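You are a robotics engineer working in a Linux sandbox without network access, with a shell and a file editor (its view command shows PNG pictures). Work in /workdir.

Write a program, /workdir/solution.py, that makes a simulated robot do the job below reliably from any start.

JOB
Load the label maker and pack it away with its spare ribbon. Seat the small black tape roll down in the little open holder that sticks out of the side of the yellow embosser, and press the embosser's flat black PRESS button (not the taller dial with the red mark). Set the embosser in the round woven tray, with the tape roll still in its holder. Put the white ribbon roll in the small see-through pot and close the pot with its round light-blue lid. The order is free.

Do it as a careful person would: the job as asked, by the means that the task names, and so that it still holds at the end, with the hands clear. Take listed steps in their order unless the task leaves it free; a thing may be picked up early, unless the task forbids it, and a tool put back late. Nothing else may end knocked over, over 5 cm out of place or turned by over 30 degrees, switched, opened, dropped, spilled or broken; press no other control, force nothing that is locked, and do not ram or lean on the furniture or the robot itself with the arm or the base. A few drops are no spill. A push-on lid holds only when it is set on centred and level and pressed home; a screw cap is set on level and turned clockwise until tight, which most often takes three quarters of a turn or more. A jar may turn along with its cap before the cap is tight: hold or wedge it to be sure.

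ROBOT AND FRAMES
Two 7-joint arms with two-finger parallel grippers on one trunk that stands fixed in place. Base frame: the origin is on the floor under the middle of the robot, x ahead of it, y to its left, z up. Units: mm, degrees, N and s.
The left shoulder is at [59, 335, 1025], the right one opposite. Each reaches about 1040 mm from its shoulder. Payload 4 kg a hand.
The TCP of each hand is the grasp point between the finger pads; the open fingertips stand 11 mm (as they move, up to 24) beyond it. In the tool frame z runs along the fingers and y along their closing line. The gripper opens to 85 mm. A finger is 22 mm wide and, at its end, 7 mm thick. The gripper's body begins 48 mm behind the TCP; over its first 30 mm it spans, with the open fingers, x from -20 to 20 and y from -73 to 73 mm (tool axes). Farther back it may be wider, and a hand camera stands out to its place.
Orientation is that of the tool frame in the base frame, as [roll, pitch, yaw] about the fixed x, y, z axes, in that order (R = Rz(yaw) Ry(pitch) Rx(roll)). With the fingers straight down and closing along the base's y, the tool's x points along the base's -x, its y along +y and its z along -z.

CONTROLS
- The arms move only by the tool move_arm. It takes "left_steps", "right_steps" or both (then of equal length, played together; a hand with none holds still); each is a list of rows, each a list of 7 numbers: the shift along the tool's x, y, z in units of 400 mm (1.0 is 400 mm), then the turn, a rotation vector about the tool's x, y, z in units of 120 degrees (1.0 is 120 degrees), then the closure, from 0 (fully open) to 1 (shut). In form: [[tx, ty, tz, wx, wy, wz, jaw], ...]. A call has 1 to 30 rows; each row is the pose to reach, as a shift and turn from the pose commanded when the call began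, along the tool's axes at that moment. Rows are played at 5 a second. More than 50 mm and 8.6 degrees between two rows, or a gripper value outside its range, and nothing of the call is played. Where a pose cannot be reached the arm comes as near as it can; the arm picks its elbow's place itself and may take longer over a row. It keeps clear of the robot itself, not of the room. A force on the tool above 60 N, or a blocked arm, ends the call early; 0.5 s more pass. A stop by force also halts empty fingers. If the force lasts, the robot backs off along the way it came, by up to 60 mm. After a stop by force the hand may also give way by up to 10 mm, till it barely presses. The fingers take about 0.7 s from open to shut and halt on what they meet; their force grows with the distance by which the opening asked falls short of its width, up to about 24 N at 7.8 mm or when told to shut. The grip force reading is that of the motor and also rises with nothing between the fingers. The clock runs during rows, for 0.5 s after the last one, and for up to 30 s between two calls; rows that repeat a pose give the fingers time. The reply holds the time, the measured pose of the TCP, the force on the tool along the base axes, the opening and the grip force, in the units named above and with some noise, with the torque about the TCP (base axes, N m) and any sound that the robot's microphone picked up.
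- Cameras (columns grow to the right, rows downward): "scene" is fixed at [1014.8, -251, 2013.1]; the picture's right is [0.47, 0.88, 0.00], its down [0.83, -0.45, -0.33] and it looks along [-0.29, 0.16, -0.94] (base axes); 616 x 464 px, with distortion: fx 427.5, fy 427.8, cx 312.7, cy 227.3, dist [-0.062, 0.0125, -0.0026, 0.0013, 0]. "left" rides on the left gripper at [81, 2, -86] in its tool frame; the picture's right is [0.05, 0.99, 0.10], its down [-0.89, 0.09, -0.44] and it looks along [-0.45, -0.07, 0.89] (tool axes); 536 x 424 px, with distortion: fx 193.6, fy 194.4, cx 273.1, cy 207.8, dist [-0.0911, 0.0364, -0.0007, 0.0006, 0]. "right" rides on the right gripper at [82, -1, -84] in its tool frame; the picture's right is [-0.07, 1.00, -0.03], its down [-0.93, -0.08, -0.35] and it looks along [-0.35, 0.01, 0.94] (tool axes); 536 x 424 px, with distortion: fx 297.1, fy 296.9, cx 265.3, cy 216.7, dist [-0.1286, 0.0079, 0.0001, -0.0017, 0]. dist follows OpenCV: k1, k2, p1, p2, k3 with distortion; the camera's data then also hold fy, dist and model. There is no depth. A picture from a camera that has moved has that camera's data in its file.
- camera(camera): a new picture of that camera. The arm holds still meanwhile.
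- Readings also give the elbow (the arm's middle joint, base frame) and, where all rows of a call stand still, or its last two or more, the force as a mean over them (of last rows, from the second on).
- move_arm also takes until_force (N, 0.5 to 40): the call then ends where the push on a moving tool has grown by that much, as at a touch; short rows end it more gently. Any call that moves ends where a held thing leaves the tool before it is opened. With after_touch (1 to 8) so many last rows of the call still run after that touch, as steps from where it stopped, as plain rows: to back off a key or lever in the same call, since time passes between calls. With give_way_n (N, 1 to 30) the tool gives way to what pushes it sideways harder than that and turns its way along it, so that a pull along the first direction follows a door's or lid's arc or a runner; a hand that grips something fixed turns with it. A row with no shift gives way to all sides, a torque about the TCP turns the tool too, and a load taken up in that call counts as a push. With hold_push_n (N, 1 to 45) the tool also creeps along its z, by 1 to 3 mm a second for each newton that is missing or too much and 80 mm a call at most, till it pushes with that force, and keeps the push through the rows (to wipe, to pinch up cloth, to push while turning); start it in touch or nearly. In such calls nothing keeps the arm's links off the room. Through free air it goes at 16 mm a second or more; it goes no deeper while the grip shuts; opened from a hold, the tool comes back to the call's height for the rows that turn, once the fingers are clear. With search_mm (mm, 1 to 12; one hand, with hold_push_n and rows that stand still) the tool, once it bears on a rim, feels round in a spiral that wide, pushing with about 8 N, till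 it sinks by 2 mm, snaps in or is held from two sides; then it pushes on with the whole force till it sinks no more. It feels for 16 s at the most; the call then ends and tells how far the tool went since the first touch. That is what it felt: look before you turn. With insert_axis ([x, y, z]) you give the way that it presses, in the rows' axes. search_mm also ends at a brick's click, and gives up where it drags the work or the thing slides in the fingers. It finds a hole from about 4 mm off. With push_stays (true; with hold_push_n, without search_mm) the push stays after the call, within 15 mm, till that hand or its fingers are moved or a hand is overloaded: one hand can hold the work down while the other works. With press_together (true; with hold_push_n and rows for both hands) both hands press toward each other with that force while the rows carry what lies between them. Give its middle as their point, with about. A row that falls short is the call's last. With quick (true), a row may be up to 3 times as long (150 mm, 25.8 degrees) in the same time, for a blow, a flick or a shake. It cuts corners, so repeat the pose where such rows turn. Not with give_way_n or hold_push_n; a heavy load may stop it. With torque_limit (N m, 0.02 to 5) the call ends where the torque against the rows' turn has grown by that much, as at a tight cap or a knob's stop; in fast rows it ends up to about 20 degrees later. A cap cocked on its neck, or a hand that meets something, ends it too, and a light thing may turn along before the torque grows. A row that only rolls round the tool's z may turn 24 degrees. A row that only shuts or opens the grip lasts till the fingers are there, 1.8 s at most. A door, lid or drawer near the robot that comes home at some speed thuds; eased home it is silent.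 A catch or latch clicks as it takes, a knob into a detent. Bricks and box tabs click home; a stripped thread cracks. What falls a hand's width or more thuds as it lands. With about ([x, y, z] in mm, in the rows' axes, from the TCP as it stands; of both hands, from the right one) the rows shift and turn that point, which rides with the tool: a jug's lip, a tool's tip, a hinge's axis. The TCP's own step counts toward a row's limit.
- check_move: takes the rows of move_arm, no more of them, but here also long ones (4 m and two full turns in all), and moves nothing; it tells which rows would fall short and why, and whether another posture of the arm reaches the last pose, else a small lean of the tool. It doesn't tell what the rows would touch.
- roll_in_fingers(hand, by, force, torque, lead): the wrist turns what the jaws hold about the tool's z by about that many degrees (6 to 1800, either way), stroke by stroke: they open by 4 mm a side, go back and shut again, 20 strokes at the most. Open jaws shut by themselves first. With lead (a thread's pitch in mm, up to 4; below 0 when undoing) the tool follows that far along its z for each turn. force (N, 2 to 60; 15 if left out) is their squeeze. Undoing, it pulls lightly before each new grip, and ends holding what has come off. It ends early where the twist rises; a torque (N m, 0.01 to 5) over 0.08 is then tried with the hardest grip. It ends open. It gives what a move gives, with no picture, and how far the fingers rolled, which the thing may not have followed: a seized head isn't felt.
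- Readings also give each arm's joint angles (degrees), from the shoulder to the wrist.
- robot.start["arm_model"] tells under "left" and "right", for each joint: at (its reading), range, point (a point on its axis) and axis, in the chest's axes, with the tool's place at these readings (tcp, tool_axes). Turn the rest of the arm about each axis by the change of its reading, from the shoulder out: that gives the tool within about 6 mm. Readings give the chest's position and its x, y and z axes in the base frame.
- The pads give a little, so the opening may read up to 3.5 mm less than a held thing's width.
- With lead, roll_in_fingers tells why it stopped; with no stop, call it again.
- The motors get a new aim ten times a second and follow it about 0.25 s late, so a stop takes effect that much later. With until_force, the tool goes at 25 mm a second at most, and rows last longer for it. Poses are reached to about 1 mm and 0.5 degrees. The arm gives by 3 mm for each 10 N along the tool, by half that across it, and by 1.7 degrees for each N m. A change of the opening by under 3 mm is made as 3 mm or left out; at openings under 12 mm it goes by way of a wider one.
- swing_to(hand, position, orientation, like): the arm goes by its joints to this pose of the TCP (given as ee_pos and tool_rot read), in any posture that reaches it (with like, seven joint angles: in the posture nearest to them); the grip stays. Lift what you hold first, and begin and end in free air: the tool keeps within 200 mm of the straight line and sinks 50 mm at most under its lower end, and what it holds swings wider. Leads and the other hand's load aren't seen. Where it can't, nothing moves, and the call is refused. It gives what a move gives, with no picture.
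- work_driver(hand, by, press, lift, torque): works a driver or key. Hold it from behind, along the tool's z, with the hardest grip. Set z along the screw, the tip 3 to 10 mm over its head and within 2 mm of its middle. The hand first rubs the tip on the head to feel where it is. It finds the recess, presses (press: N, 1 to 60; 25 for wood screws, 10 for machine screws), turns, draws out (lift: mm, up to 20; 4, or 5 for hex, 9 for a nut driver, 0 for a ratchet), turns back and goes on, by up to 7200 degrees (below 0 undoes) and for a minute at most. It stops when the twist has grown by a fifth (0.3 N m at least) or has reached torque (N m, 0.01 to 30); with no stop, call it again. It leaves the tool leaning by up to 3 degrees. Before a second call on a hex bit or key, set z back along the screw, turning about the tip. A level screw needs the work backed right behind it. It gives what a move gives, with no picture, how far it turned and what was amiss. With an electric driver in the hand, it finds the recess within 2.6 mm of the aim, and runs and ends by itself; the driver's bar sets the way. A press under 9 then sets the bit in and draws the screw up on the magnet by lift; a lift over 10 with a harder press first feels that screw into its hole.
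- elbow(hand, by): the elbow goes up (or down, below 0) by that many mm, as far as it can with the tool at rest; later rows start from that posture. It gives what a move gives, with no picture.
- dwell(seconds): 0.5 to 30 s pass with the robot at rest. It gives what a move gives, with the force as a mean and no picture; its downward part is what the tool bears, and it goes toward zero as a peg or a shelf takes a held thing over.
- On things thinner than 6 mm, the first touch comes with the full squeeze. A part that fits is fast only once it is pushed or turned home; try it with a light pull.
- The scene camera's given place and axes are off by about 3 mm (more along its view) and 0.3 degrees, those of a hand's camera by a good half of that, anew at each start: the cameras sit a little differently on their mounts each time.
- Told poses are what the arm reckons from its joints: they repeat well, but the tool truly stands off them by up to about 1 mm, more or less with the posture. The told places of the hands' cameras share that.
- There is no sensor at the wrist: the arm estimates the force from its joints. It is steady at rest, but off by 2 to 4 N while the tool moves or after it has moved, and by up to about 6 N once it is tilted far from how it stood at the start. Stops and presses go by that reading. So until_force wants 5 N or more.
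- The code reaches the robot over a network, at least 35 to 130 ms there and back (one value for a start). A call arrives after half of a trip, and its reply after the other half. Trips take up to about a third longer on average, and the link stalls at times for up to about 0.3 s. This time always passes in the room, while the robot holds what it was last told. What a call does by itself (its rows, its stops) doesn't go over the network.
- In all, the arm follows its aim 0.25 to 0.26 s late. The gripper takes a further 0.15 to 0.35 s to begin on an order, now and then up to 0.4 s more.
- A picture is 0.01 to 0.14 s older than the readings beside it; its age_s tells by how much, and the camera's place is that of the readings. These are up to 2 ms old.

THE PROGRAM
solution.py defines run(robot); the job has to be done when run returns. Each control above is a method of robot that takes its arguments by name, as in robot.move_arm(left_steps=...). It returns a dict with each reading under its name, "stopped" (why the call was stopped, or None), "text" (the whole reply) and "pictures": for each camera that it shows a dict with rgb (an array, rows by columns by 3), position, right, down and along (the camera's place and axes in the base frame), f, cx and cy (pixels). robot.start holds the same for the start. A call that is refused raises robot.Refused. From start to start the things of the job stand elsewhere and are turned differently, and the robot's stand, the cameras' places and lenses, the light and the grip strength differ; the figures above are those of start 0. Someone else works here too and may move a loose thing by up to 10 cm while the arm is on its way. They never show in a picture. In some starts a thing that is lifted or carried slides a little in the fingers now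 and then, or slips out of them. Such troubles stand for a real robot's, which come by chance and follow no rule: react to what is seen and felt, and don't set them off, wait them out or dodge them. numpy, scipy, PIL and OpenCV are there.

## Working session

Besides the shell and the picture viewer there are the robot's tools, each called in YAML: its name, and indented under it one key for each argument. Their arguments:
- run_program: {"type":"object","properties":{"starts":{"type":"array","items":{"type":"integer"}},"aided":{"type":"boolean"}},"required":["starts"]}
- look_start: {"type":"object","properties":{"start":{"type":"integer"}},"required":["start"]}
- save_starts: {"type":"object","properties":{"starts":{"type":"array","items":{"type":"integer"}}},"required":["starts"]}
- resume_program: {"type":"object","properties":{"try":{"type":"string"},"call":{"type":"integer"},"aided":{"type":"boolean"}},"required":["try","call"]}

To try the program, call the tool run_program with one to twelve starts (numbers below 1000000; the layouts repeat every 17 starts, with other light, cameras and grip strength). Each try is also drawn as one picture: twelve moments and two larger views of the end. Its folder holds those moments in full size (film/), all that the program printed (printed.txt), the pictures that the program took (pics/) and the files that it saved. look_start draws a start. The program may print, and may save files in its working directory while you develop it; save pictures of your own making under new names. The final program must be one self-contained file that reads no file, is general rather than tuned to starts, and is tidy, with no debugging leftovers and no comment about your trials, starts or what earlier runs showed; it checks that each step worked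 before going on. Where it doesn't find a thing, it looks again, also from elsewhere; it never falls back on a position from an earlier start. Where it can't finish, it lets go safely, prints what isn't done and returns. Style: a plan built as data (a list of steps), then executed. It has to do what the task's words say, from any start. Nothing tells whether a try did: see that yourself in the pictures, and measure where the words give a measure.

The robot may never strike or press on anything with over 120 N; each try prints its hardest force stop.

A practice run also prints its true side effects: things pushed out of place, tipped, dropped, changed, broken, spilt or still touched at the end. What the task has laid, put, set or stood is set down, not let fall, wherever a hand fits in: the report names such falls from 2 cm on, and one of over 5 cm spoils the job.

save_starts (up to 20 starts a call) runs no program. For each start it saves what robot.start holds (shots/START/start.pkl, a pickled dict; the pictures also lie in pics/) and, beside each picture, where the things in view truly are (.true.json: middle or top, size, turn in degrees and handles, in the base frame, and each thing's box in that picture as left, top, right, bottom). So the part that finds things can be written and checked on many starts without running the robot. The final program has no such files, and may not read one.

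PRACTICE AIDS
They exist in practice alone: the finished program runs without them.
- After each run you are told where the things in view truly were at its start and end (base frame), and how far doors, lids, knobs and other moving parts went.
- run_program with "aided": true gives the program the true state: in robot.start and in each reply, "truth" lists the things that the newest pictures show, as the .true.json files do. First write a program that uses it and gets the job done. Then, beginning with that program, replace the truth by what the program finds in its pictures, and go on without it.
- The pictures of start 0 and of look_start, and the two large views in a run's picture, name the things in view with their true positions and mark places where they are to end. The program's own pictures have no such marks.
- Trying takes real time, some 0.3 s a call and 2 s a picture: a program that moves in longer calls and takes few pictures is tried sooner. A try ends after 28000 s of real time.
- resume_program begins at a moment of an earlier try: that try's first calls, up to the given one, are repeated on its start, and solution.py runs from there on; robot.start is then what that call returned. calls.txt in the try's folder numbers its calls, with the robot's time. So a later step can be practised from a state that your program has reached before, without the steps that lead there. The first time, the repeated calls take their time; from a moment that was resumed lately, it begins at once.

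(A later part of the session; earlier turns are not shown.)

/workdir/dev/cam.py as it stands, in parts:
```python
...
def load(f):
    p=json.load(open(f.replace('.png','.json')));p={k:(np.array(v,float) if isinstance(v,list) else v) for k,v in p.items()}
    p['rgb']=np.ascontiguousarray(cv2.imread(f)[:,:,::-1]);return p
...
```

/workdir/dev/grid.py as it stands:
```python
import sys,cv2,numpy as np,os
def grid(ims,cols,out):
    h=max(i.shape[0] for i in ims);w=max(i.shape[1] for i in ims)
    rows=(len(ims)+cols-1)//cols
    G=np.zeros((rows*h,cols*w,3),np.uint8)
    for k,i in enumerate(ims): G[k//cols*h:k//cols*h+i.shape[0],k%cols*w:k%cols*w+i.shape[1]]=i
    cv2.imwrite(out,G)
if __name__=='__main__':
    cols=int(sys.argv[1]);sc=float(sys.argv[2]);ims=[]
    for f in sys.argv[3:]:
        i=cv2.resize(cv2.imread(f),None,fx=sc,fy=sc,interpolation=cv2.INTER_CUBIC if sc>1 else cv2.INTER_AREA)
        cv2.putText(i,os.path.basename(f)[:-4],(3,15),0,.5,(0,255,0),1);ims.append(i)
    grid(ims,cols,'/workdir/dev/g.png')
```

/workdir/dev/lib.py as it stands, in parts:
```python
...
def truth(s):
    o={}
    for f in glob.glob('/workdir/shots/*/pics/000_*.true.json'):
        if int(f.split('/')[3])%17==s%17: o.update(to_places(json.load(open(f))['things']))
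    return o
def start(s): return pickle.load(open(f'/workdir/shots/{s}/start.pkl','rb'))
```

```bash
cd /workdir; cat src/b_see.py src/d_plan.py; cat dev/build.sh dev/aid.py dev/sum.sh dev/log.sh
```

```text
# ---------------------------------------------------------------- seeing

LIGHT, YELLOW, RED = range(3)
WORK_AREA = (np.array([440.0, -640.0]), np.array([1000.0, 540.0]))
GRID = 2.0
LEAST_LIKENESS = {"tray": 0.15, "embosser": 0.35, "lid": 0.45, "pot": 0.25, "tape": 0.15, "ribbon": 0.4}


class View:
    """A picture as brightness, yellowness and redness, looked up by place in the room."""

    def __init__(self, picture):
        self.picture = picture
        self.position = np.array(picture["position"], float)
        self.axes = np.column_stack([picture["right"], picture["down"], picture["along"]])
        red, green, blue = np.moveaxis(np.asarray(picture["rgb"], np.float32), 2, 0)
        warm = (red + green) / 2
        self.layers = np.dstack([np.log((red + green + blue) / 3 + 20), (warm - blue) / (warm + blue + 30),
                                 (red - 2 * green + blue) / (red + green + blue + 30)])

    def project(self, points):
        ray = (points - self.position) @ self.axes
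        x, y = np.moveaxis(ray[..., :2] / np.maximum(ray[..., 2:], 1.0), -1, 0)
        r2 = x * x + y * y
        k1, k2, p1, p2, k3 = self.picture.get("dist", np.zeros(5))
        inner = np.minimum(r2, 2.0)
        gain = 1 + inner * (k1 + inner * (k2 + inner * k3))
        u = x * gain + (2 * p1 * x * y + p2 * (r2 + 2 * x * x)) * (r2 < 2.0)
        v = y * gain + (p1 * (r2 + 2 * y * y) + 2 * p2 * x * y) * (r2 < 2.0)
        focal = self.picture["f"]
        return np.stack([self.picture["cx"] + focal * u,
                         self.picture["cy"] + self.picture.get("fy", focal) * v], -1)

    def hide(self, points):
        """Blank out what lies behind a convex body."""
        hull = cv2.convexHull(np.clip(self.project(points), -4000, 4000).astype(np.int32))
        mask = cv2.fillConvexPoly(np.zeros(self.layers.shape[:2], np.uint8), hull, 1)
        self.layers[cv2.dilate(mask, np.ones((7, 7), np.uint8)) > 0] = np.nan

    def placed_like(self, other):
        """This picture as if taken from where the other one was: for what rides with the camera."""
        view = copy.copy(self)
        view.position, view.axes = other.position, other.axes
        return view

    def at_level(self, point, z):
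        """The place at height z that is seen in the same direction as the point."""
        ray = point - self.position
        return self.position + ray * (z - self.position[2]) / ray[2]

    def sample(self, points):
        pixels = np.clip(self.project(points), -100, 4000).astype(np.float32)
        return cv2.remap(self.layers, pixels, None, cv2.INTER_LINEAR, borderValue=(np.nan,) * 3)


class Map:
    """A view laid flat on a level plane, with rings of samples round each of its points."""

    def __init__(self, view, area, z, margin=50, grid=GRID):
        self.grid, self.pad = grid, int(margin / grid) + 1
        xs, ys = (low + grid * np.arange(-self.pad, int((high - low) / grid) + 1 + self.pad)
                  for low, high in zip(*area))
        points = np.dstack([*np.meshgrid(xs, ys, indexing="ij"), np.full((len(xs), len(ys)), z)])
        self.layers = np.mean([view.sample(points + 0.4 * grid * d) for d in circle(4)], axis=0)
        self.points = self.moved(points, 0, 0)

    def moved(self, image, i, j):
        return image[self.pad + i:image.shape[0] - self.pad + i, self.pad + j:image.shape[1] - self.pad + j]

    def ring(self, layer, radius, count=12):
        image = self.layers[..., layer] if np.isscalar(layer) else layer
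        steps = np.rint(circle(count)[:, :2] * radius / self.grid).astype(int)
        return np.array([self.moved(image, i, j) for i, j in steps])

    def peaks(self, score, count):
        score = cv2.blur(np.nan_to_num(score, nan=-1.0).astype(np.float32), (2, 2), anchor=(0, 0))
        tops = np.argwhere(score == ndimage.maximum_filter(score, 13))
        tops = sorted(map(tuple, tops), key=lambda at: -score[at])[:count]
        return [(self.points[at] + [self.grid / 2, self.grid / 2, 0], float(score[at])) for at in tops]


def most(contrast, spare):
    """The contrast that holds all round a ring, but for a few spare directions."""
    return np.sort(np.nan_to_num(contrast, nan=-0.05), axis=0)[spare]


def tape_score(flat):
    band = flat.ring(LIGHT, 11)
    plain = flat.ring(YELLOW, 24) - flat.ring(YELLOW, 11)
    return np.min([most(flat.ring(LIGHT, 1) - band, 2) / 0.25, most(plain, 4) / 0.06,
                   most(flat.ring(YELLOW, 24) - flat.ring(YELLOW, 1), 4) / 0.04], axis=0)


def ribbon_score(flat):
    band = flat.ring(YELLOW, 12)
    return np.min([most(flat.ring(YELLOW, 1) - band, 1) / 0.03, most(flat.ring(YELLOW, 26) - band, 3) / 0.05,
                   (most(flat.ring(LIGHT, 12) - flat.ring(LIGHT, 26), 5) + 0.2) / 0.15], axis=0)


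def disc_yellow(flat, radius):
    return np.fmax.reduce([flat.ring(YELLOW, share * radius) for share in (0.2, 0.5, 0.82)])


def lid_score(flat):
    light = np.concatenate([flat.ring(LIGHT, 8), flat.ring(LIGHT, 24)])
    uneven = most(light, 21) + most(-light, 21)
    pale = most(light, 12) - most(flat.ring(LIGHT, 48), 9)
    blue = most(flat.ring(YELLOW, 42) - disc_yellow(flat, RADIUS["lid"]), 3)
    return 2 * np.tanh(blue / 0.2) - 2 * np.maximum(uneven - 0.1, 0) + 4 * np.minimum(pale + 0.15, 0)


def pot_score(flat):
    inside, around, rim = disc_yellow(flat, RADIUS["pot"]), flat.ring(YELLOW, 38), flat.ring(LIGHT, 28)
    edge = np.fmax((around - inside) / 0.05, (rim - flat.ring(LIGHT, 38)) / 0.15)
    shape = np.min([most(edge, 2), most(around - inside, 5) / 0.07, most(most(around, 7) - inside, 1) / 0.05], axis=0)
    pale = most(rim, 6) - most(flat.ring(LIGHT, 44), 9)
    return 2 * np.tanh(shape / 1.5) + 4 * np.minimum(pale + 0.3, 0)


SCORES = {"tape": tape_score, "ribbon": ribbon_score, "lid": lid_score, "pot": pot_score}


def spot_round(view, name, area, floor):
    flat = Map(view, area, floor + HEIGHT[name])
    return [(Place(at_height(point, floor)), score) for point, score in flat.peaks(SCORES[name](flat), 5)]


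def spot_tray(view, area, floor):
    """The tray's woven wall is a wide ring, darker than its floor and yellower than what lies round it."""
    flat = Map(view, area, floor + HEIGHT["tray"] - 6, margin=175, grid=4.0)
    light = ndimage.convolve(flat.layers[..., LIGHT], np.full((3, 3), 1 / 9))
    dark = flat.ring(light, 105, 32) - flat.ring(light, 140, 32)
    yellow = flat.ring(YELLOW, 144, 32) - flat.ring(YELLOW, 166, 32)
    wall = np.clip(np.minimum(dark / 0.15, yellow / 0.07), -0.5, 1.5)
    score = np.nansum(wall, axis=0) / np.maximum(np.isfinite(wall).sum(axis=0), 20)
    return [(Place(at_height(point, floor)), value) for point, value in flat.peaks(score, 2)]


def spot_embosser(view, area, floor):
    """Two dull discs on yellow, the right way apart; the red mark and the holder tell which is which."""
    discs = []
    for top in (BUTTON_TOP - 2, DIAL_TOP - 9):
        flat = Map(view, (area[0] - 45, area[1] + 45), floor + top)
        discs.append(flat.peaks(most(flat.ring(YELLOW, 28) - flat.ring(YELLOW, 13), 3), 5))
    found = []
    patch = np.array([radius * circle(16) for radius in (3, 6, 9, 12)])
    for button, button_score in discs[0]:
        for dial, dial_score in discs[1]:
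            if abs(apart(button, dial) - norm(BUTTON_AT - DIAL_AT)) > 12:
                continue
            yaw = wrap(bearing(button - dial) - 90)
            middle = Place(at_height((button + dial) / 2, floor), yaw)
            place = Place(middle.point(-(BUTTON_AT + DIAL_AT) / 2), yaw)
            red, other, holder, bare = (
                np.nan_to_num(view.sample(place.point(offset, top) + patch)[..., layer])
                for offset, top, layer in ((DIAL_AT, DIAL_TOP, RED), (BUTTON_AT, BUTTON_TOP, RED),
                                           (HOLDER_AT + [6, 0], HOLDER_RIM, YELLOW),
                                           (-HOLDER_AT - [6, 0], HOLDER_RIM, YELLOW)))
            sense = 2 * (np.percentile(red, 96) - np.percentile(other, 96)) + holder.mean() - bare.mean()
            found.append((place, min(button_score, dial_score) / 0.22 + np.clip(2 * sense, -0.5, 0.2)))
    return sorted(found, key=lambda item: -item[1])


def spot(view, name, area, floor):
    """Likely places of a thing, the best first, with scores that pass 1 for a good likeness."""
    if name == "tray":
        return spot_tray(view, area, floor)
    if name == "embosser":
        return spot_embosser(view, area, floor)
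    return spot_round(view, name, area, floor)


def edge(points, normals, change, bloom):
    """Rows of: a point, its outward normal, how the layers change across it, and the way blur moves it."""
    return np.column_stack([points, normals, np.tile([*change, bloom], (len(points), 1))])


def silhouette(points, normals, camera, low, high, rounding=0.0):
    """The outline of upright walls: their foot where they face the camera, else their top."""
    ray = camera - points - (low + high) / 2 * UP
    facing = (ray * normals).sum(-1, keepdims=True)
    grazed = unit(ray[:, 2:] * normals - facing * UP)
    return points + np.where(facing > 0, low + rounding, high - rounding) * UP + rounding * (grazed - normals), normals


def embosser_edges(place, camera):
    ring, turn = circle(24), turn_z(place.yaw)
    edges = [edge(place.point(BUTTON_AT, BUTTON_TOP) + BUTTON_RADIUS * ring, ring, (0, 6, 0), -1),
             edge(place.point(DIAL_AT, DIAL_TOP) + DIAL_RADIUS * ring, ring, (0, 6, 0), -1)]
    for normal in circle(4):
        along = np.cross(UP, normal)
        depth, length = np.abs(normal[:2]) @ BODY_HALF, np.abs(along[:2]) @ BODY_HALF - BODY_ROUNDING - 2
        wall = depth * normal + np.linspace(-length, length, int(length / 4))[:, None] * along
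        walls = [(wall[apart(wall, HOLDER_AT) > 36], (0.0, HEIGHT["embosser"], BODY_ROUNDING), (0, -10, 0))]
        if normal[0] > -0.5:
            side = at_height(HOLDER_AT, 0) + HOLDER_HALF * normal + np.linspace(-16, 16, 12)[:, None] * along
            walls.append((side[side[:, 0] > BODY_HALF[0] + 12], (HOLDER_RIM - 2, HOLDER_RIM), (-4, -10, 0)))
        for points, heights, change in walls:
            normals = np.tile(turn @ normal, (len(points), 1))
            edges.append(edge(*silhouette(place.foot + points @ turn.T, normals, camera, *heights), change, 0.5))
    return edges


def outline(name, place, camera):
    if name == "embosser":
        return embosser_edges(place, camera)
    if name == "tray":
        ring = circle(96)
        rim = place.foot + (HEIGHT[name] - 2) * UP + (RADIUS[name] - 5) * ring
        inside_shows = (unit(camera - rim) * ring).sum(-1) < 0.12
        return [edge(rim[inside_shows], ring[inside_shows], (3, -8, 0), 0)]
    ring, small = circle(48), circle(24)
    base, top = place.foot + RADIUS[name] * ring, HEIGHT[name] * UP
    if name == "tape":
        return [edge(place.foot + top + 6 * small, small, (-4, 0, 0), 1),
                edge(*silhouette(base, ring, camera, 0, HEIGHT[name]), (2.5, 7, 0), -1)]
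    if name == "ribbon":
        return [edge(place.foot + top + 5 * small, small, (3, -16, 0), -1), edge(base + top, ring, (-4, 10, 0), 1)]
    if name == "lid":
        return [edge(*silhouette(base, ring, camera, 4, HEIGHT[name] - 1), (0, 14, 0), 1)]
    return [edge(base + top, ring, (-4, 16, 0), 1)]


def edge_offsets(view, edges, reach):
    """How far outward each edge is seen from where it is expected, and how clear it is (1 and more is clear)."""
    points, normals, change = edges[:, :3], edges[:, 3:6], edges[:, 6:9]
    pixel = norm(points.mean(0) - view.position) / view.picture["f"]
    reach = max(reach, 1.5 * pixel)
    count = int(4 * reach / pixel) + 6
    steps = np.arange(-count, count + 1) * pixel / 4
    profile = (view.sample(points[:, None] + steps[:, None] * normals[:, None]) * change[:, None]).sum(-1)
    profile = ndimage.convolve1d(profile, np.array([1, 2, 3, 2, 1]) / 9, axis=1, mode="nearest")
    rise, steps = profile[:, 10:] - profile[:, :-10], steps[5:-5]
    seen = np.isfinite(rise[:, np.abs(steps) <= 1.5 * pixel]).all(1)
    rise = np.nan_to_num(rise)
    best = (rise * np.exp(-0.5 * (steps / reach) ** 2)).argmax(1)
    clear = rise[np.arange(len(rise)), best]
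    crest = np.maximum(rise - 0.7 * clear[:, None], 0) * (np.abs(steps - steps[best, None]) < 2 * pixel) + 1e-9
    return crest @ steps / crest.sum(1), np.where(seen, clear, np.nan), pixel


def fit(view, name, place, showing=0.55):
    """Shift a thing till its outline lies on the picture's edges; also gives the share that does.

    The share is of the part in view, which counts as no less than `showing` of the whole.
    """
    start = place.foot
    for reach in (16.0, 10.0, 5.0, 3.0, 3.0) if name == "tray" else (7.0, 4.0, 2.5, 2.0, 2.0):
        edges = np.vstack(outline(name, place, view.position))
        offsets, clear, pixel = edge_offsets(view, edges, reach)
        points, normals = edges[:, :3], edges[:, 3:6]
        rays = points - view.position
        slopes = np.column_stack([normals[:, :2], (normals * rays).sum(-1) / -rays[:, 2],
                                  np.radians(np.cross(points - place.foot, normals)[:, 2]), edges[:, 9]])
        damping = np.diag([0.01, 0.01, (pixel / 8) ** 2, 0.01, 2.0])
        pull = damping @ [0, 0, start[2] - place.foot[2], 0, 0]
        misses = np.zeros(len(edges))
        for _ in range(6):
            weights = np.clip(np.nan_to_num(clear), 0, 1.5) ** 2 / (1 + (misses / (0.4 * pixel + 0.25 * reach)) ** 2) ** 2
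            change = np.linalg.solve((slopes.T * weights) @ slopes + damping, (slopes.T * weights) @ offsets + pull)
            misses = offsets - slopes @ change
        place = Place(place.foot + change[:3] / max(1, norm(change[:3]) / 15), place.yaw + change[3])
    good = (np.nan_to_num(clear) > 0.6) & (np.abs(misses) < 0.5 * pixel + 0.4 + apart(points, place.foot) / 100)
    return place, good.sum() / max(np.isfinite(clear).sum(), showing * len(edges))


def fit_at_height(view, name, place, **options):
    """The same fit, for a thing whose height is known."""
    found, share = fit(view, name, place, **options)
    top = view.at_level(found.foot + HEIGHT[name] * UP, place.foot[2] + HEIGHT[name])
    return Place(top - HEIGHT[name] * UP, wrap(found.yaw)), share


def sightings(view, name, area, floor, expected=None):
    """Places in an area where a thing seems to stand at that height, each with its likeness."""
    candidates = spot(view, name, area, floor)
    if expected and name not in SCORES:
        candidates.append((expected, 1.0))
    found = []
    for rough, score in candidates:
        if score > 0.2:
            place, share = fit_at_height(view, name, rough)
            found.append((place, min(score, 1.5) * share ** 2))
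    if name == "pot":
        lids = [lid for lid, likeness in sightings(view, "lid", area, floor) if likeness > 1.0]
        tops = [view.at_level(lid.foot + HEIGHT["lid"] * UP, floor + HEIGHT[name]) for lid in lids]
        found = [item for item in found if all(apart(item[0].foot, top) > 30 for top in tops)]
< truncated lines 289-387 >
...["pot"].foot + (POT_FLOOR if name == "ribbon" else LID_SEAT) * UP


def entrance(name, things):
    """The middle of the rim that a small thing has to pass; the fingers fit into neither holder nor pot."""
    if name == "tape":
        return things["embosser"].point(HOLDER_AT, HOLDER_RIM)
    return things["pot"].foot + HEIGHT["pot"] * UP


def best_by_lean(reach, point, offsets, azimuths, gap, others, extra=0.0):
    """For each lean, the least cost of working at a point, and the tool axes that have it."""
    axes = np.array([turn_z(azimuth) for azimuth in azimuths]) @ LEAN_AXES[:, None]
    position = point + np.einsum("laij,lj->lai", axes, offsets)
    margin = np.minimum(reach.margin(position, axes), reach.margin(position + 50 * UP, axes) + 15)
    room = clearance(position[:, :, None] + hand_points(gap) @ axes.swapaxes(-1, -2), others)
    costs = strain(margin, room) + 0.04 * np.abs(wrap(azimuths - reach.azimuth(point))) + extra
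    return costs.min(1), axes[np.arange(len(LEANS)), costs.argmin(1)]


def any_azimuth(reach, point):
    return reach.azimuth(point) + np.arange(-100, 101, 10)


def pick_options(reach, name, things, bare):
    foot = things[name].foot
    azimuths = any_azimuth(reach, foot)
    across = np.array([heading(azimuth + 90) for azimuth in azimuths])
    spots = np.outer([-1, 1], OPENING[name] / 2 + np.array([8, 22])).ravel()
    clutter = 0.4 * np.maximum(12 - bare.at(foot + spots[:, None, None] * across), 0).sum(0)
    offsets = [grip_offset(name, lean) for lean in LEANS]
    others = {other: place for other, place in without(things, name).items() if apart(place.foot, foot) > 20}
    return best_by_lean(reach, foot, offsets, azimuths, OPENING[name], others, clutter - clutter.min())


def put_options(reach, name, things):
    foot = destination(name, things)
    offsets = [grip_offset(name, lean) for lean in LEANS]
    others = without(things, name, GOES_TO[name])
    if name != "tape":
        foot = things["pot"].foot + (LID_SEAT - GRIP_HEIGHT[name]) * UP
        return best_by_lean(reach, foot, offsets, any_azimuth(reach, foot), RELEASE[name], others)
    skews = np.tile([-14, -7, 0, 7, 14], 2)
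    azimuths = things["embosser"].yaw + np.repeat([0, 180], 5) + skews
    others["body"] = things["embosser"]
    extra = 0.1 * np.abs(skews) + np.repeat([12, 0], 5)  # from over the body, the hand hides the embosser
    return best_by_lean(reach, foot + 5 * UP, offsets, azimuths, RELEASE[name], others, extra)


def cheapest(options):
    """The best grasp, given each hand's costs and tool axes by lean."""
    return min((Grasp(cost + lean, hand, lean, frame) for hand, (costs, frames) in options.items()
                for cost, lean, frame in zip(costs, LEANS, frames)), key=lambda grasp: grasp.cost)


def plan_grasp(reaches, name, things, bare):
    """A hand and a lean that serve both where the thing is and where it goes, so that it stays level."""
    options = {}
    for hand, reach in reaches.items():
        costs, frames = pick_options(reach, name, things, bare)
        options[hand] = costs + put_options(reach, name, things)[0], frames
    return cheapest(options)


def plan_press(reaches, point, others):
    offsets = np.tile(PRESS_OFFSET, (len(LEANS), 1))
    return cheapest({hand: best_by_lean(reach, point, offsets, any_azimuth(reach, point), 0.0, others)
                     for hand, reach in reaches.items()})


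def wall_holds(normal):
    """Poses in which shut fingers lay an edge flat on one wall of the embosser, in its own frame."""
    along = np.cross(UP, normal)
    wall = normal * (np.abs(normal[:2]) @ BODY_HALF)
    positions, frames, costs = [], [], []
    for outward in np.radians(np.arange(12, 55, 6)):
        for sideways in np.radians(np.arange(-60, 61, 5)):
            z = -np.sin(outward) * normal - np.cos(outward) * (np.cos(sideways) * UP + np.sin(sideways) * along)
            edge_line = unit(np.cross(normal, z))
            inward = np.cross(edge_line, z)
            for x, depth, half_edge in ((edge_line, 7.5, 11), (-edge_line, 7.5, 11), (inward, 11, 7.5)):
                drop = half_edge * abs(edge_line[2]) + 2 * depth * inward[2]
                height = max(26.0, drop + (HOLDER_RIM + 3 if normal[0] > 0.5 else 10))
                positions.append(wall + height * UP - depth * inward - tip_length(0) * z)
                frames.append(np.column_stack([x, np.cross(z, x), z]))
                costs.append(11 - half_edge + 1.5 * max(0, height - 28) + 4 * max(0, height - 35))
    positions, frames, skin = np.array(positions), np.array(frames), hand_points(0.0)
    points = positions[:, None] + skin @ frames.transpose(0, 2, 1)
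    own_room = clearance(points[:, skin[:, 2] < tip_length(0) - 20], {"embosser": Place(np.zeros(3))})
    own_side = (points @ normal).min(-1)
    return positions, frames, points, costs + 5 * np.maximum(3 - own_room, 0) + 2 * np.maximum(16 - own_side, 0)


def footprint(embosser, height=0.0):
    corners = [(x, y) for x in (-1, 0, 1) for y in np.linspace(-1, 1, 7)]
    points = np.vstack([corners * (BODY_HALF - 3), HOLDER_AT + np.array(corners) * HOLDER_HALF])
    return np.array([embosser.point(point, height) for point in points])


def in_tray(things):
    return apart(footprint(things["embosser"]), things["tray"].foot).max() < TRAY_FLOOR_RADIUS + 10


def best_carry(reaches, things, walls, goals, lift):
    """The best of the goals, with the two opposite walls and the hold on each that get the embosser there."""
    source, others = things["embosser"], without(things, "embosser")

    def rate(reach, place, positions, frames, points):
        turn = turn_z(place.yaw)
        position, axes = place.foot + positions @ turn.T, turn @ frames
        margin = np.minimum(reach.margin(position, axes), reach.margin(position + lift * UP, axes))
        near = {name: other for name, other in others.items() if apart(other.foot, place.foot) < 200 + RADIUS[name]}
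        return strain(margin, clearance(place.foot + points @ turn.T, near))

    best = Carry(np.inf, None, None, lift)
    for quarter in walls:
        if heading(source.yaw + quarter)[1] < 0.3:
            continue
        choices = {}
        for hand, side in zip(HANDS, (quarter, (quarter + 180) % 360)):
            positions, frames, points, costs = walls[side]
            shape = positions, frames, points + STAND_OFF * heading(side)
            at_source = rate(reaches[hand], source, *shape)
            keep = np.argsort(costs + at_source)[:70]
            choices[hand] = [part[keep] for part in shape], costs[keep], at_source[keep], heading(side)
        least = sum((costs + at_source).min() for _, costs, at_source, _ in choices.values())
        for goal, total in sorted(goals, key=lambda item: item[1]):
            if heading(goal.yaw + quarter)[1] < 0.2 or total + least >= best.cost:
                continue
            holds = {}
            for hand, (shape, costs, at_source, normal) in choices.items():
                costs = costs + np.maximum(at_source, rate(reaches[hand], goal, *shape))
                total += costs.min() + 0.02 * abs(wrap(goal.yaw - source.yaw))
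                holds[hand] = shape[0][costs.argmin()], shape[1][costs.argmin()], normal
            if total < best.cost:
                best = Carry(total, goal, holds, lift)
    return best


def tray_goals(reaches, things, bare):
    """Places for the embosser in the tray, each with the cost of seating the tape roll there."""
    tray = things["tray"].foot
    reach = min(reaches.values(), key=lambda arm: apart(arm.shoulder, tray))
    fetch = LEANS + (pick_options(reach, "tape", without(things, "embosser"), bare)[0] if "tape" in things else 0)
    goals = []
    for yaw in range(-180, 180, 10):
        for toward in (90, 140, 180, 225, 270):
            goal = Place(tray + TRAY_FLOOR * UP + 20 * heading(toward) - turn_z(yaw) @ [6.0, 3.0, 0.0], yaw)
            seat = fetch + put_options(reach, "tape", {"embosser": goal, "tray": things["tray"]})[0]
            goals.append((goal, 0.6 * min(seat.min() - fetch.min(), 90)))
    return goals


def plan_carry(reaches, things, bare):
    """The way into the tray; where that is awkward, a turn on the counter that makes it easy."""
    source = things["embosser"]
    walls = {quarter: wall_holds(heading(quarter)) for quarter in (0, 90, 180, 270)}
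    goals = tray_goals(reaches, things, bare)
    best = best_carry(reaches, things, walls, goals, TURN_LIFT if in_tray(things) else CARRY_LIFT)
    if best.cost < 35 or in_tray(things):
        return best
    nearer = np.clip(things["tray"].foot[0] - source.foot[0], -60, 40)
    away = 40 * np.sign(source.foot[1] - things["tray"].foot[1])
    for turn in (-70, -50, -30, 30, 50, 70):
        stops = [Place(source.foot + [x, y, 0], wrap(source.yaw + turn)) for x in (0, nearer) for y in (0, away)]
        rooms = [clearance(footprint(stop, 8.0), without(things, "embosser")) for stop in stops]
        stops = [(stop, 0.1 * max(60 - room, 0)) for stop, room in zip(stops, rooms) if room > 10]
        first = best_carry(reaches, things, walls, stops, 2 * TURN_LIFT)
        if first.cost + 10 < best.cost:
            second = best_carry(reaches, {**things, "embosser": first.goal}, walls, goals, CARRY_LIFT)
            cost = max(first.cost, second.cost) + 0.2 * min(first.cost, second.cost) + 5
            if cost < best.cost:
                best = first._replace(cost=cost)
    return best
#!/bin/bash
cd /workdir; cat src/*.py > solution.py; [ "$1" = dev ] && cat dev/aid.py >> solution.py; python -m py_compile solution.py; rm -rf __pycache__; wc -l solution.py


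# ======== development wrappers
import traceback, json as _json
np.set_printoptions(suppress=True, precision=1, linewidth=200)
NAMES={'embossing tape roll':'tape','ribbon roll':'ribbon','lid':'lid','weaning pot':'pot','seagrass tray':'tray','tape embosser':'embosser'}
RAW={};TRUE={};LOG=[];N=[0];JOB=[None]
def take_truth(t):
    RAW.clear()
    for x in t or []:
        n=NAMES.get(x['name'])
        if n:
            RAW[n]=x
            p=Place(at_height(x['centre'],x['foot_top_z'][0]),x['yaw'] if n=='embosser' else 0.)
            if n=='embosser': p=Place(p.point([-21.5,0]),p.yaw)
            if n in TRUE and apart(TRUE[n].foot,p.foot)>3: print(f'      ~ {n} now {p.foot} (was {TRUE[n].foot}) tilt {x.get("tilt")}')
            TRUE[n]=p
class Spy:
    def __init__(s,r): s._r=r;s.start=r.start;s.Refused=r.Refused;take_truth(r.start.get('truth'))
    def __getattr__(s,k):
        f=getattr(s._r,k)
        def g(**kw):
            N[0]+=1;r=f(**kw)
            if k=='camera': take_truth(r.get('truth'));r['pictures'][kw['camera']]['id']=f"{N[0]:03d}_{kw['camera']}"
            else:
                x=[l[:150] for l in r['text'].split('\n') if not l.startswith(('left_','right_','time','chest','stopped','truth')) and 'joints allow' not in l and l.strip()]
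                hs=[h for h in HANDS if h+'_steps' in kw]
                if r['stopped'] or any('heard' in l or 'reach' in l for l in x): print(f"    #{N[0]} t{r['time_s']}",(r['stopped'] or '')[:130],x,[(r[h+'_ee_pos'],r[h+'_wrist_force'],r[h+'_finger_gap']) for h in hs])
            return r
        return g
def wrapm(cls,name,after=None):
    f=getattr(cls,name)
    def g(self,*a,**k):
        if after is None: print(f"#{N[0]} t{self.rig.reply['time_s']} {name}",*[x for x in a if isinstance(x,str)])
        r=f(self,*a,**k)
        if after: after(self,r,*a,**k)
        return r
    setattr(cls,name,g)
for m in ('survey','feel_counter','carry_embosser','move_embosser','pick_up','put_in_place','press','set_aside','inspect'):
    if hasattr(Job,m): wrapm(Job,m)
def _view(self,v,cam):
    LOG.append(dict(kind='view',id=v.picture['id'],gap=self.gap(cam) if cam in HANDS else 0,shift=self.camera_shift.get(cam,0),joints=self.reply[(cam if cam in HANDS else 'left')+'_joint angles'],pose=[x.tolist() for x in self.pose(cam if cam in HANDS else 'left')],true={k:[*p.foot,p.yaw,RAW.get(k,{}).get('tilt',-1)] for k,p in TRUE.items()}))
wrapm(Rig,'view',_view)
def _rec(self,r,view,name,area,level,expected=None):
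    t=TRUE.get(name);LOG.append(dict(kind='rec',id=view.picture['id'],name=name,area=np.array(area).tolist(),level=float(level)))
    if r is None and 'scene' in view.picture['id'] and area[1][0]-area[0][0]<50: print('   ',view.picture['id'],name,'NOT SEEN at former place');return
    if r is None: print('   ',view.picture['id'],name,'NOT SEEN',t and t.foot);return
    l=max([x[1] for x in sightings(view,name,around(r.foot,20),level,expected)],default=0)
    print('   ',view.picture['id'],name,r.foot,f'{r.yaw:.1f} like {l:.2f}',*(['err',r.foot-t.foot,f'{wrap(r.yaw-t.yaw):.1f} tilt',RAW.get(name,{}).get('tilt')] if t else []))
wrapm(Job,'recognise',_rec)
_ho=Job.held_offset
def _off(self,view):
    h=self.held;d=drift(h.view,view.placed_like(h.view),h.name,h.foot);p,A=self.rig.pose(h.hand)
    LOG.append(dict(kind='held',id=view.picture['id'],then=h.view.picture['id'],name=h.name,foot=h.foot.tolist()))
    print('   ',view.picture['id'],'held lean',h.grasp.lean,'gap',self.rig.gap(h.hand),'drift',d@turn_z(bearing(h.grasp.axes[:,0])),'offset',(h.position-h.foot-d)@h.grasp.axes,*(['true',(p-RAW[h.name]['centre'])@A+HEIGHT[h.name]/2*UP@h.grasp.axes,'tilt',RAW[h.name]['tilt']] if h.name in RAW else []))
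    return _ho(self,view)
Job.held_offset=_off
_sa=stands_at
def stands_at(view,name,place):
    f,sh=fit_at_height(view,name,place,showing=.18 if name=='embosser' else .45);print('   ',view.picture['id'],'stands_at',name,f.foot-place.foot,f'{sh:.2f}');return _sa(view,name,place)
wrapm(Job,'true_up_camera',lambda s,r,h:print('    camera shift',h,round(s.rig.camera_shift[h],1)))
wrapm(Job,'check_squeeze',lambda s,r,*a:print('    give',[s.rig.give(h) for h in HANDS]))
wrapm(Job,'feel_counter',lambda s,r:print('    floor',round(s.floor,1),TRUE.get('tray') and TRUE['tray'].foot[2]))
wrapm(Rig,'lower',lambda s,r,h,*a,**k:print(f'    lower short {r:.1f} give',s.give(h)))
wrapm(Rig,'swing_home',lambda s,r,h:print(f'    swing home {h} t',s.reply['time_s']))
_pc=plan_carry
def plan_carry(*a):
    c=_pc(*a);print(f'    carry cost {c.cost:.0f}',c.goal,c.lift);return c
_run=run
def run(robot):
    try: _run(Spy(robot))
    except Exception: print('CRASH',traceback.format_exc())
    _json.dump(LOG,open('log.json','w'),default=float);print('calls',N[0]);print(' '*2500)
ATTEMPTS=4
#!/bin/bash
for d in /workdir/runs/$1_start*; do r=$(basename $d); echo "== $r $(grep -c 'swing home' $d/printed.txt) swings"; /workdir/dev/log.sh $r | grep -E "Setback|Not done|CRASH|reach|blocked|thud|left the|slid" | cut -c1-200; done
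#!/bin/bash
sed -e 's/stopped in row \([0-9]*\) (\([a-z]*\) hand): the force on the tool changed by as much as was asked[^[]*/TOUCH row \1 \2 /' /workdir/runs/$1/printed.txt | grep -v '^ *$' | awk '!(/_scene/ && !/NOT SEEN/)' | cut -c1-${2:-230}
```

```bash
cd /workdir; sed -n 284,346p src/b_see.py; sed -n 1,50p src/d_plan.py
```

```text
            found.append((place, min(score, 1.5) * share ** 2))
    if name == "pot":
        lids = [lid for lid, likeness in sightings(view, "lid", area, floor) if likeness > 1.0]
        tops = [view.at_level(lid.foot + HEIGHT["lid"] * UP, floor + HEIGHT[name]) for lid in lids]
        found = [item for item in found if all(apart(item[0].foot, top) > 30 for top in tops)]
    return [item for item in found if item[1] > LEAST_LIKENESS[name]]


def stands_at(view, name, place):
    """Whether what shows of a thing, from close by, bears out its place."""
    part, showing = (HOLDER_AT, 0.18) if name == "embosser" else ((0, 0), 0.45)
    found, share = fit_at_height(view, name, place, showing=showing)
    return share > 0.45 and apart(found.point(part), place.point(part)) < 5


def drift(before, after, name, foot):
    """How far the pattern on a thing's top has moved between two views, whatever lies behind the thing."""
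    grid, pad = 0.5, 24
    count = int(RADIUS[name] / grid) + pad
    steps = grid * np.arange(-count, count + 1)
    top = np.dstack([*np.meshgrid(steps, steps, indexing="ij"), np.full((len(steps),) * 2, HEIGHT[name])])
    first, second = (np.nan_to_num(np.dstack(np.gradient(
        ndimage.gaussian_filter(view.sample(foot + top)[..., LIGHT], 1.0, truncate=2)))) for view in (before, after))
    face = norm(top[..., :2]) < RADIUS[name] - 3
    strong = np.percentile(norm(first)[face], 85) + 1e-4
    first, second = ((slopes / (norm(slopes) + strong)[..., None]).astype(np.float32) for slopes in (first, second))
    inner = np.s_[pad:-pad, pad:-pad]
    match = np.nan_to_num(cv2.matchTemplate(second, first[inner], cv2.TM_CCORR_NORMED,
                                            mask=face[inner].astype(np.uint8)), posinf=0.0)
    return at_height(grid * (np.array(np.unravel_index(match.argmax(), match.shape)) - pad), 0.0)


def pot_is_filled(view, pot):
    """A roll in the pot, whichever way up, is a bright patch with shade round it; it shows only from above."""
    top = pot.foot + 30 * UP
    if unit(view.position - top)[2] < 0.96 or norm(view.position - top) > 400:
        return False
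    middle, wall = (view.sample(top + np.array([radius * circle(24) for radius in radii]))[..., LIGHT]
                    for radii in ((3, 6, 9, 12), (17, 19, 21)))
    return np.percentile(middle, 80) - np.percentile(wall, 20) > 0.5 and stands_at(view, "pot", pot)


def around(point, reach):
    return point[:2] - reach, point[:2] + reach


class BareCounter:
    """How much bare wood lies round each point of the work area."""

    def __init__(self, view, floor, things):
        flat = Map(view, WORK_AREA, floor, margin=0, grid=4.0)
        beside = [place.foot + 50 * circle(24) for name, place in things.items() if name in SCORES]
        wood = np.nanmedian(view.sample(np.array(beside)) if beside else flat.layers, axis=(0, 1))
        light, yellow = (np.nan_to_num(flat.layers[..., layer] - wood[layer], nan=1.0) for layer in (LIGHT, YELLOW))
        rough = ndimage.morphological_gradient(ndimage.gaussian_filter(light, 0.6), 3)
        bare = (np.abs(light) < 0.3) & (np.abs(yellow) < 0.07) & (rough < 0.13)
        self.points = flat.points
        self.room = flat.moved(ndimage.distance_transform_edt(bare), 0, 0) * flat.grid
        self.grid = flat.grid

    def at(self, points):
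        cells = (points[..., :2] - self.points[0, 0, :2]) / self.grid
        return ndimage.map_coordinates(self.room, np.moveaxis(cells, -1, 0), order=1)


# ---------------------------------------------------------------- choosing poses

LEANS = np.arange(3, 49, 3)
LEAN_AXES = np.array([leaning(0, lean) for lean in LEANS])
HOVER = 68.0
GRIP_HEIGHT = {"tape": 4.0, "ribbon": 11.0, "lid": 2.0}
OPENING = {"tape": 46.0, "ribbon": 49.0, "lid": 84.0}
RELEASE = {"tape": 40.0, "ribbon": 43.0, "lid": 82.0}
GOES_TO = {"tape": "embosser", "ribbon": "pot", "lid": "pot"}
PRESS_OFFSET = np.array([10.0, 0.0, -tip_length(0)])
CARRY_LIFT, TURN_LIFT = 66.0, 14.0
STAND_OFF = 7.0

Grasp = namedtuple("Grasp", "cost hand lean axes")
Carry = namedtuple("Carry", "cost goal holds lift")


def strain(margin, room):
    """What a pose costs for lying near the arm's limits or near other things."""
    return np.maximum(0.5 * np.maximum(25 - margin, 0) + 5 * np.maximum(-margin, 0),
                      np.maximum(12 - room, 0) + 5 * np.maximum(2 - room, 0))


def without(things, *names):
    return {name: place for name, place in things.items() if name not in names}


def grip_offset(name, lean):
    """From a thing's foot to the TCP that holds it, in tool axes; the fingers' lowest corner sets the height."""
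    behind = np.clip(2 / np.tan(np.radians(lean)), 5, 11)
    corner = np.array([-behind, 0.0, GRIP_HEIGHT[name]])
    return corner @ leaning(0, lean) + [11.0, 0.0, -tip_length(2 * RADIUS[name] - 1)]


def destination(name, things):
    """Where the foot of a small thing is to end."""
    if name == "tape":
        return things["embosser"].point(HOLDER_AT, HOLDER_FLOOR)
    return things["pot"].foot + (POT_FLOOR if name == "ribbon" else LID_SEAT) * UP


def entrance(name, things):
    """The middle of the rim that a small thing has to pass; the fingers fit into neither holder nor pot."""
    if name == "tape":
        return things["embosser"].point(HOLDER_AT, HOLDER_RIM)
    return things["pot"].foot + HEIGHT["pot"] * UP
```

```bash
cd /workdir; ls dev runs; cat dev/ed.py; cat dev/pics.py; python - <<'E'
import pickle
s=pickle.load(open('shots/0/start.pkl','rb'))
for h in ('left','right'):
    for k,v in s['arm_model'][h].items(): print(h,k,v)
E
```

```text
dev:
aid.py
base.py
build.sh
cam.py
draw.py
ed.py
g.png
grid.py
hook.py
lib.py
log.sh
m0.png
m1.png
m2.png
m3.png
m4.png
mont.py
pics.py
sum.sh
t1.py
t10.py
t11.py
t2.py
t3.py
t4.py
t5.py
t6.py
t7.py
t8.py
t9.py
tab.py
x1.py
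x2.py
x3.py

runs:
002_start0
003_start0
004_start14
005_start0
005_start5
006_start14
007_start14
011_start1
011_start3
011_start5
012_start1
012_start5
013_start0
013_start1
013_start12
013_start3
013_start7
013_start8
014_start7
015_start7
016_start7
017_start7
018_start7
019_start1
019_start10
019_start11
019_start12
019_start2
019_start4
019_start6
019_start7
019_start8
019_start9
def edit(p,*pairs):
    p='/workdir/'+p;s=open(p).read()
    for a,b in zip(pairs[::2],pairs[1::2]):
        assert s.count(a)==1,(s.count(a),a)
        s=s.replace(a,b)
    open(p,'w').write(s)
def between(p,a,b,new):
    p='/workdir/'+p;s=open(p).read();i=s.index(a);j=s.index(b,i)
    open(p,'w').write(s[:i]+new+s[j:])
import sys,json,glob,cv2,numpy as np
from grid import grid
def files(run):
    L=[x for x in json.load(open(f'/workdir/runs/{run}/log.json')) if x['kind']=='view']
    F=[f for f in sorted(glob.glob(f'/workdir/runs/{run}/pics/*.png')) if '/000_' not in f]
    return {x['id']:(f,x) for x,f in zip(L,F)}
if __name__=='__main__':
    cols=int(sys.argv[1]);sc=float(sys.argv[2]);ims=[]
    for a in sys.argv[3:]:
        if 'start' in a: F=files(a);run=a;continue
        k=[k for k in F if int(k.split('_')[0])==int(a)][0]
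        i=cv2.resize(cv2.imread(F[k][0]),None,fx=sc,fy=sc,interpolation=cv2.INTER_CUBIC if sc>1 else cv2.INTER_AREA)
        cv2.putText(i,run+' '+k,(3,15),0,.5,(0,255,0),1);ims.append(i)
    grid(ims,cols,'/workdir/dev/g.png')
left at [-11.3, 15.65, -46.67, 75.5, 11.37, 93.55, 146.43]
left range [[-175.0, 175.0], [-126.0, 126.0], [-175.0, 175.0], [2.0, 145.0], [-175.0, 175.0], [-117.0, 117.0], [-175.0, 175.0]]
left point [[60.0, 330.0, -128.4], [58.9, 335.3, 0.0], [113.3, 352.6, 202.6], [165.5, 358.6, 406.4], [335.3, 238.4, 420.5], [423.3, 179.7, 427.1], [423.2, 179.7, 259.6]]
left axis [[0.0, 0.0, -1.0], [-0.1959, 0.9806, 0.0], [0.2645, 0.0529, 0.9629], [0.5524, 0.8101, -0.1962], [0.8315, -0.552, 0.0618], [0.5531, 0.8331, 0.0006], [0.0002, 0.0006, -1.0]]
left slides [False, False, False, False, False, False, False]
left tcp [423.2, 179.8, 117.6]
left tool_axes [[-1.0, 0.0001, -0.0002], [0.0001, 1.0, 0.0006], [0.0002, 0.0006, -1.0]]
right at [-21.44, 14.96, -55.83, 78.12, 12.38, 93.26, 147.27]
right range [[-175.0, 175.0], [-126.0, 126.0], [-175.0, 175.0], [2.0, 145.0], [-175.0, 175.0], [-117.0, 117.0], [-175.0, 175.0]]
right point [[60.0, -330.0, -128.4], [58.0, -335.0, 0.0], [106.3, -360.8, 203.2], [153.4, -375.4, 407.9], [324.9, -257.7, 421.1], [413.8, -200.3, 427.2], [413.8, -200.2, 259.7]]
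right axis [[0.0, 0.0, 1.0], [0.3655, 0.9308, 0.0], [-0.2403, 0.0943, -0.9661], [-0.5388, 0.8149, 0.2136], [-0.8396, -0.5402, -0.0571], [-0.541, 0.841, -0.0004], [-0.0004, 0.0002, 1.0]]
right slides [False, False, False, False, False, False, False]
right tcp [413.8, -200.2, 117.7]
right tool_axes [[-1.0, -0.0004, -0.0004], [-0.0004, 1.0, -0.0002], [0.0004, -0.0002, -1.0]]
```

```bash
cd /workdir/dev; cat base.py lib.py | head -70; cat t3.py; ls ../shots/0 ../shots/0/pics
```

```text
import numpy as np, cv2, pickle, json
from scipy.spatial.transform import Rotation as Rot

def down(yaw=0.0, tilt=0.0):
    """fingers down; yaw 0: closing along base y, camera on the robot's side"""
    return Rot.from_euler('z', yaw, degrees=True).as_matrix() @ np.diag([-1., 1, -1]) @ Rot.from_euler('y', tilt, degrees=True).as_matrix()

class Rig:
    def __init__(s, robot):
        s.r = robot; s.last = robot.start
        s.jaw = {h: 1 - min(85, robot.start[h + '_finger_gap']) / 85 for h in ('left', 'right')}
        s.n = 0
    def pose(s, h):
        return np.array(s.last[h + '_ee_pos'], float), Rot.from_euler('xyz', s.last[h + '_tool_rot'], degrees=True).as_matrix()
    def go(s, goals, step=45, turn=8, hold=0, **kw):
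        while True:
            n = 1; info = {}
            for h, (p, R, gap) in goals.items():
                p0, R0 = s.pose(h)
                p = p0 if p is None else np.array(p, float); R = R0 if R is None else R
                d = R0.T @ (p - p0); w = Rot.from_matrix(R0.T @ R).as_rotvec(degrees=True)
                n = max(n, int(np.ceil(np.linalg.norm(d) / step)), int(np.ceil(np.linalg.norm(w) / turn)))
                if gap is not None: s.jaw[h] = float(np.clip(1 - gap / 85, 0, 1))
                info[h] = d, w
            fr = [min(1, (i + 1) / n) for i in range(min(30, n + hold))]
            a = {h + '_steps': [[*map(float, d * f / 400), *map(float, w * f / 120), s.jaw[h]] for f in fr] for h, (d, w) in info.items()}
            s.last = s.r.move_arm(**a, **kw)
            if n <= 30 or s.last['stopped']: return s.last
    def mv(s, h, p=None, R=None, gap=None, tag='', **kw):
        r = s.go({h: (p, R, gap)}, **kw); s.show(h, tag); return r
    def show(s, h, tag=''):
        r = s.last
        print(tag, h, 't', r['time_s'], r[h + '_ee_pos'], r[h + '_tool_rot'], 'F', r[h + '_wrist_force'], 'M', r[h + '_moment'], 'gap', r[h + '_finger_gap'], r[h + '_gripper_force'], 'stop', r['stopped'], {k: v for k, v in r.items() if 'sound' in k})
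    def cam(s, c, tag=''):
        r = s.r.camera(camera=c)
        pickle.dump({'r': r, 'last': {k: v for k, v in s.last.items() if k != 'pictures'}}, open(f'cam{s.n:02d}_{c}_{tag}.pkl', 'wb')); s.n += 1
        return r
def things(r):
    t = r['truth']
    if isinstance(t, dict): t = t.get('things', t)
    return {x['name']: x for x in t}
def azim(h, p):
    sh = np.array([59, 335 if h == 'left' else -335])
    return np.degrees(np.arctan2(p[1]-sh[1], p[0]-sh[0]))
def lean(h, p, t):
    return down(azim(h, p) + 180, t)
def ready(g):
    for h, y in (('left', 335), ('right', -335)):
        R = down(180, 25)
        g.last = g.r.swing_to(hand=h, position=[450, y, 1120], orientation=[float(x) for x in Rot.from_matrix(R).as_euler('xyz', degrees=True)], like=[0, 0, 0, 95, 0, 60, 0])
        g.show(h, 'ready'); print(g.last[h+'_joint angles'])
import glob,json,pickle,sys,time
def source(parts='abcdef'):
    return '\n'.join(open(f).read().rstrip('\n')+'\n' for f in sorted(glob.glob('/workdir/src/*.py')) if f.split('/')[-1][0] in parts)
exec(compile(source(),'src','exec'))
NAMES={'embossing tape roll':'tape','ribbon roll':'ribbon','lid':'lid','weaning pot':'pot','seagrass tray':'tray','tape embosser':'embosser'}
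def to_places(t):
    o={}
    for x in t:
        n=NAMES.get(x['name'])
        if n:
            p=Place(at_height(x['centre'],x['foot_top_z'][0]),x['yaw'])
            if n=='embosser': p=Place(p.point([-21.5,0]),p.yaw)
            o[n]=p
    return o
def truth(s):
    o={}
    for f in glob.glob('/workdir/shots/*/pics/000_*.true.json'):
        if int(f.split('/')[3])%17==s%17: o.update(to_places(json.load(open(f))['things']))
    return o
from lib import *
from grid import grid
ims=[]
for s in (list(map(int,sys.argv[1:])) or range(17)):
  st=start(s);T=truth(s);R={h:Reach(st,h) for h in HANDS};z0=T['tray'].foot[2]
  bare=BareCounter(View(st['pictures']['scene']),z0,T);ims.append(np.repeat(np.clip(bare.room*4+50*(bare.room>0),0,255).astype(np.uint8)[...,None],3,2))
  for it in range(3):
    t=time.time()
    sc,goal,holds,lift=plan_carry(R,T,bare);e=T['embosser']
    o=f"{s} {time.time()-t:.1f}s c{sc:.0f} yaw {e.yaw:.0f}>{goal.yaw:.0f} L{lift:.0f}"
    for h,(p,A,n) in holds.items():
        o+=f" | n{bearing(n):.0f} lean {np.degrees(np.arccos(-A[2,2])):.0f} out {np.degrees(np.arcsin(-A[:,2]@n)):.0f} {'B' if abs(A[:,0]@n)>.01 else 'A'} h {(p+24*A[:,2])[2]:.0f}"
        for pl in (e,goal):
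            Z=turn_z(pl.yaw);P=pl.foot+Z@p
            o+=f" m {R[h].margin(P,Z@A):.0f}/{R[h].margin(P+lift*UP,Z@A):.0f} c {clearance(P+7*Z@n+hand_points(0)@(Z@A).T,{k:v for k,v in T.items() if k!='embosser'}):.0f}"
    print(o);T['embosser']=goal
    if in_tray(T): break
  o='     '
  for n in GOES_TO:
    g=plan_grasp(R,n,T,bare);c,A=put_options(R[g.hand],n,T);k=list(LEANS).index(g.lean)
    o+=f"{n}: {g.hand} lean {g.lean} cost {g.cost-g.lean:.0f} (put {c[k]:.0f}) az {bearing(g.axes[:,0]):.0f}>{bearing(A[k][:,0]):.0f}; ";T[n]=Place(destination(n,T))
  print(o)
grid(ims,6,'g.png')
../shots/0:
pics
start.pkl

../shots/0/pics:
000_left.json
000_left.png
000_left.true.json
000_right.json
000_right.png
000_right.true.json
000_scene.json
000_scene.png
000_scene.true.json
```

```bash
cd /workdir; ls runs/019_start12 runs/019_start12/film; ls runs/019_start12/pics | head -20
```

```text
runs/019_start12:
calls.txt
film
film.png
log.json
pics
printed.txt
solution.py

runs/019_start12/film:
00_0s.png
01_14s.png
02_35s.png
03_56s.png
04_68s.png
05_88s.png
06_120s.png
07_144s.png
08_170s.png
09_202s.png
10_234s.png
11_261s.png
000_left.json
000_left.png
000_right.json
000_right.png
000_scene.json
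000_scene.png
005_scene.json
005_scene.png
014_scene.json
014_scene.png
016_left.json
016_left.png
019_left.json
019_left.png
023_right.json
023_right.png
025_right.json
025_right.png
027_right.json
027_right.png
```

```bash
cd /workdir/dev; tail -n +18 lib.py; cat > t12.py <<'E'
from lib import *
np.set_printoptions(suppress=True,precision=0,linewidth=200)
for s in range(17):
    T=truth(s)
    print(s,' '.join(f"{k}{v.foot[:2]}" for k,v in sorted(T.items())),[np.array(start(q)['pictures']['scene']['position']) for q in (s,s+17)])
E
python t12.py; python pics.py 3 0.8 019_start12 5 019_start1 5 019_start7 5 019_start2 5 019_start4 5 019_start9 5
```

```text
        if int(f.split('/')[3])%17==s%17: o.update(to_places(json.load(open(f))['things']))
    return o
def start(s): return pickle.load(open(f'/workdir/shots/{s}/start.pkl','rb'))
0 embosser[823. -97.] lid[689. 242.] pot[815. 263.] ribbon[641. -70.] tape[ 639. -203.] tray[ 725. -442.] [array([1015., -251., 2013.]), array([ 650.,   -3., 2094.])]
1 embosser[781.  -9.] lid[643. 180.] pot[609. 341.] ribbon[605.  -9.] tape[664. -14.] tray[ 774. -291.] [array([ 710., -328., 2056.]), array([ 854.,  273., 2002.])]
2 embosser[743. -45.] lid[604. 169.] pot[706. 107.] ribbon[568.   2.] tape[621. -11.] tray[ 720. -344.] [array([ 660., -324., 2026.]), array([ 672., -448., 2004.])]
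3 embosser[808. 120.] lid[640. 417.] pot[715. 361.] ribbon[579. 203.] tape[698. 234.] tray[ 780. -171.] [array([ 466.,  336., 2001.]), array([ 841.,   45., 2036.])]
4 embosser[791. -42.] lid[645. 271.] pot[718.  97.] ribbon[618. 145.] tape[ 588. -125.] tray[ 733. -300.] [array([ 696., -120., 2032.]), array([ 516., -463., 1955.])]
5 embosser[761.  64.] lid[644. 377.] pot[737. 233.] ribbon[619. 110.] tape[643. 202.] tray[ 731. -263.] [array([1018., -182., 2000.]), array([ 658.,  262., 2032.])]
6 embosser[734.  -5.] lid[568. 251.] pot[719. 277.] ribbon[575. 163.] tape[539.  76.] tray[ 713. -256.] [array([ 713.,  295., 1970.]), array([ 743., -279., 2017.])]
7 embosser[791. -13.] lid[605. 332.] pot[642. 199.] ribbon[623.  18.] tape[662.  65.] tray[ 733. -245.] [array([ 845.,   62., 1983.]), array([ 580.,  124., 2003.])]
8 embosser[ 705. -136.] lid[615. 121.] pot[715. 219.] ribbon[ 569. -187.] tape[ 606. -128.] tray[ 698. -408.] [array([ 772., -299., 2051.]), array([ 778., -234., 2055.])]
9 embosser[774. -91.] lid[716. 211.] pot[792. 140.] ribbon[656. -78.] tape[657.  25.] tray[ 732. -369.] [array([ 656., -240., 2054.]), array([ 716., -427., 2001.])]
10 embosser[793. 107.] lid[593. 345.] pot[636. 221.] ribbon[611.  27.] tape[592.  98.] tray[ 780. -288.] [array([ 915., -252., 1996.]), array([ 713.,  -40., 2053.])]
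11 embosser[812. -86.] lid[634. 181.] pot[763. 115.] ribbon[655. 107.] tape[793.   2.] tray[ 776. -356.] [array([ 834., -211., 2008.]), array([ 596., -167., 2015.])]
12 embosser[830. -66.] lid[652. 161.] pot[795. 117.] ribbon[657.  30.] tape[ 640. -191.] tray[ 756. -421.] [array([ 700., -153., 2046.]), array([ 810., -376., 2022.])]
13 embosser[681.  87.] lid[687. 243.] pot[751. 348.] ribbon[ 604. -110.] tape[681. -57.] tray[ 714. -282.] [array([ 952., -219., 1994.]), array([ 592.,  292., 1990.])]
14 embosser[703. -16.] lid[592. 302.] pot[710. 249.] ribbon[ 602. -102.] tape[568. 193.] tray[ 710. -263.] [array([ 788.,   50., 2007.]), array([ 873., -104., 1995.])]
15 embosser[811.  31.] lid[597. 287.] pot[635.  43.] ribbon[627. -86.] tape[728. 145.] tray[ 779. -276.] [array([ 930.,    6., 2003.]), array([ 820.,  227., 1983.])]
16 embosser[848.  98.] lid[670. 364.] pot[657. 152.] ribbon[668. 242.] tape[636.  39.] tray[ 737. -281.] [array([ 985.,  -76., 1995.]), array([ 699., -334., 2014.])]Traceback (most recent call last):
  File "/workdir/dev/pics.py", line 11, in <module>
    k=[k for k in F if int(k.split('_')[0])==int(a)][0]
      ~~~~~~~~~~~~~~~~~~~~~~~~~~~~~~~~~~~~~~~~~~~~~~^^^
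IndexError: list index out of range
```

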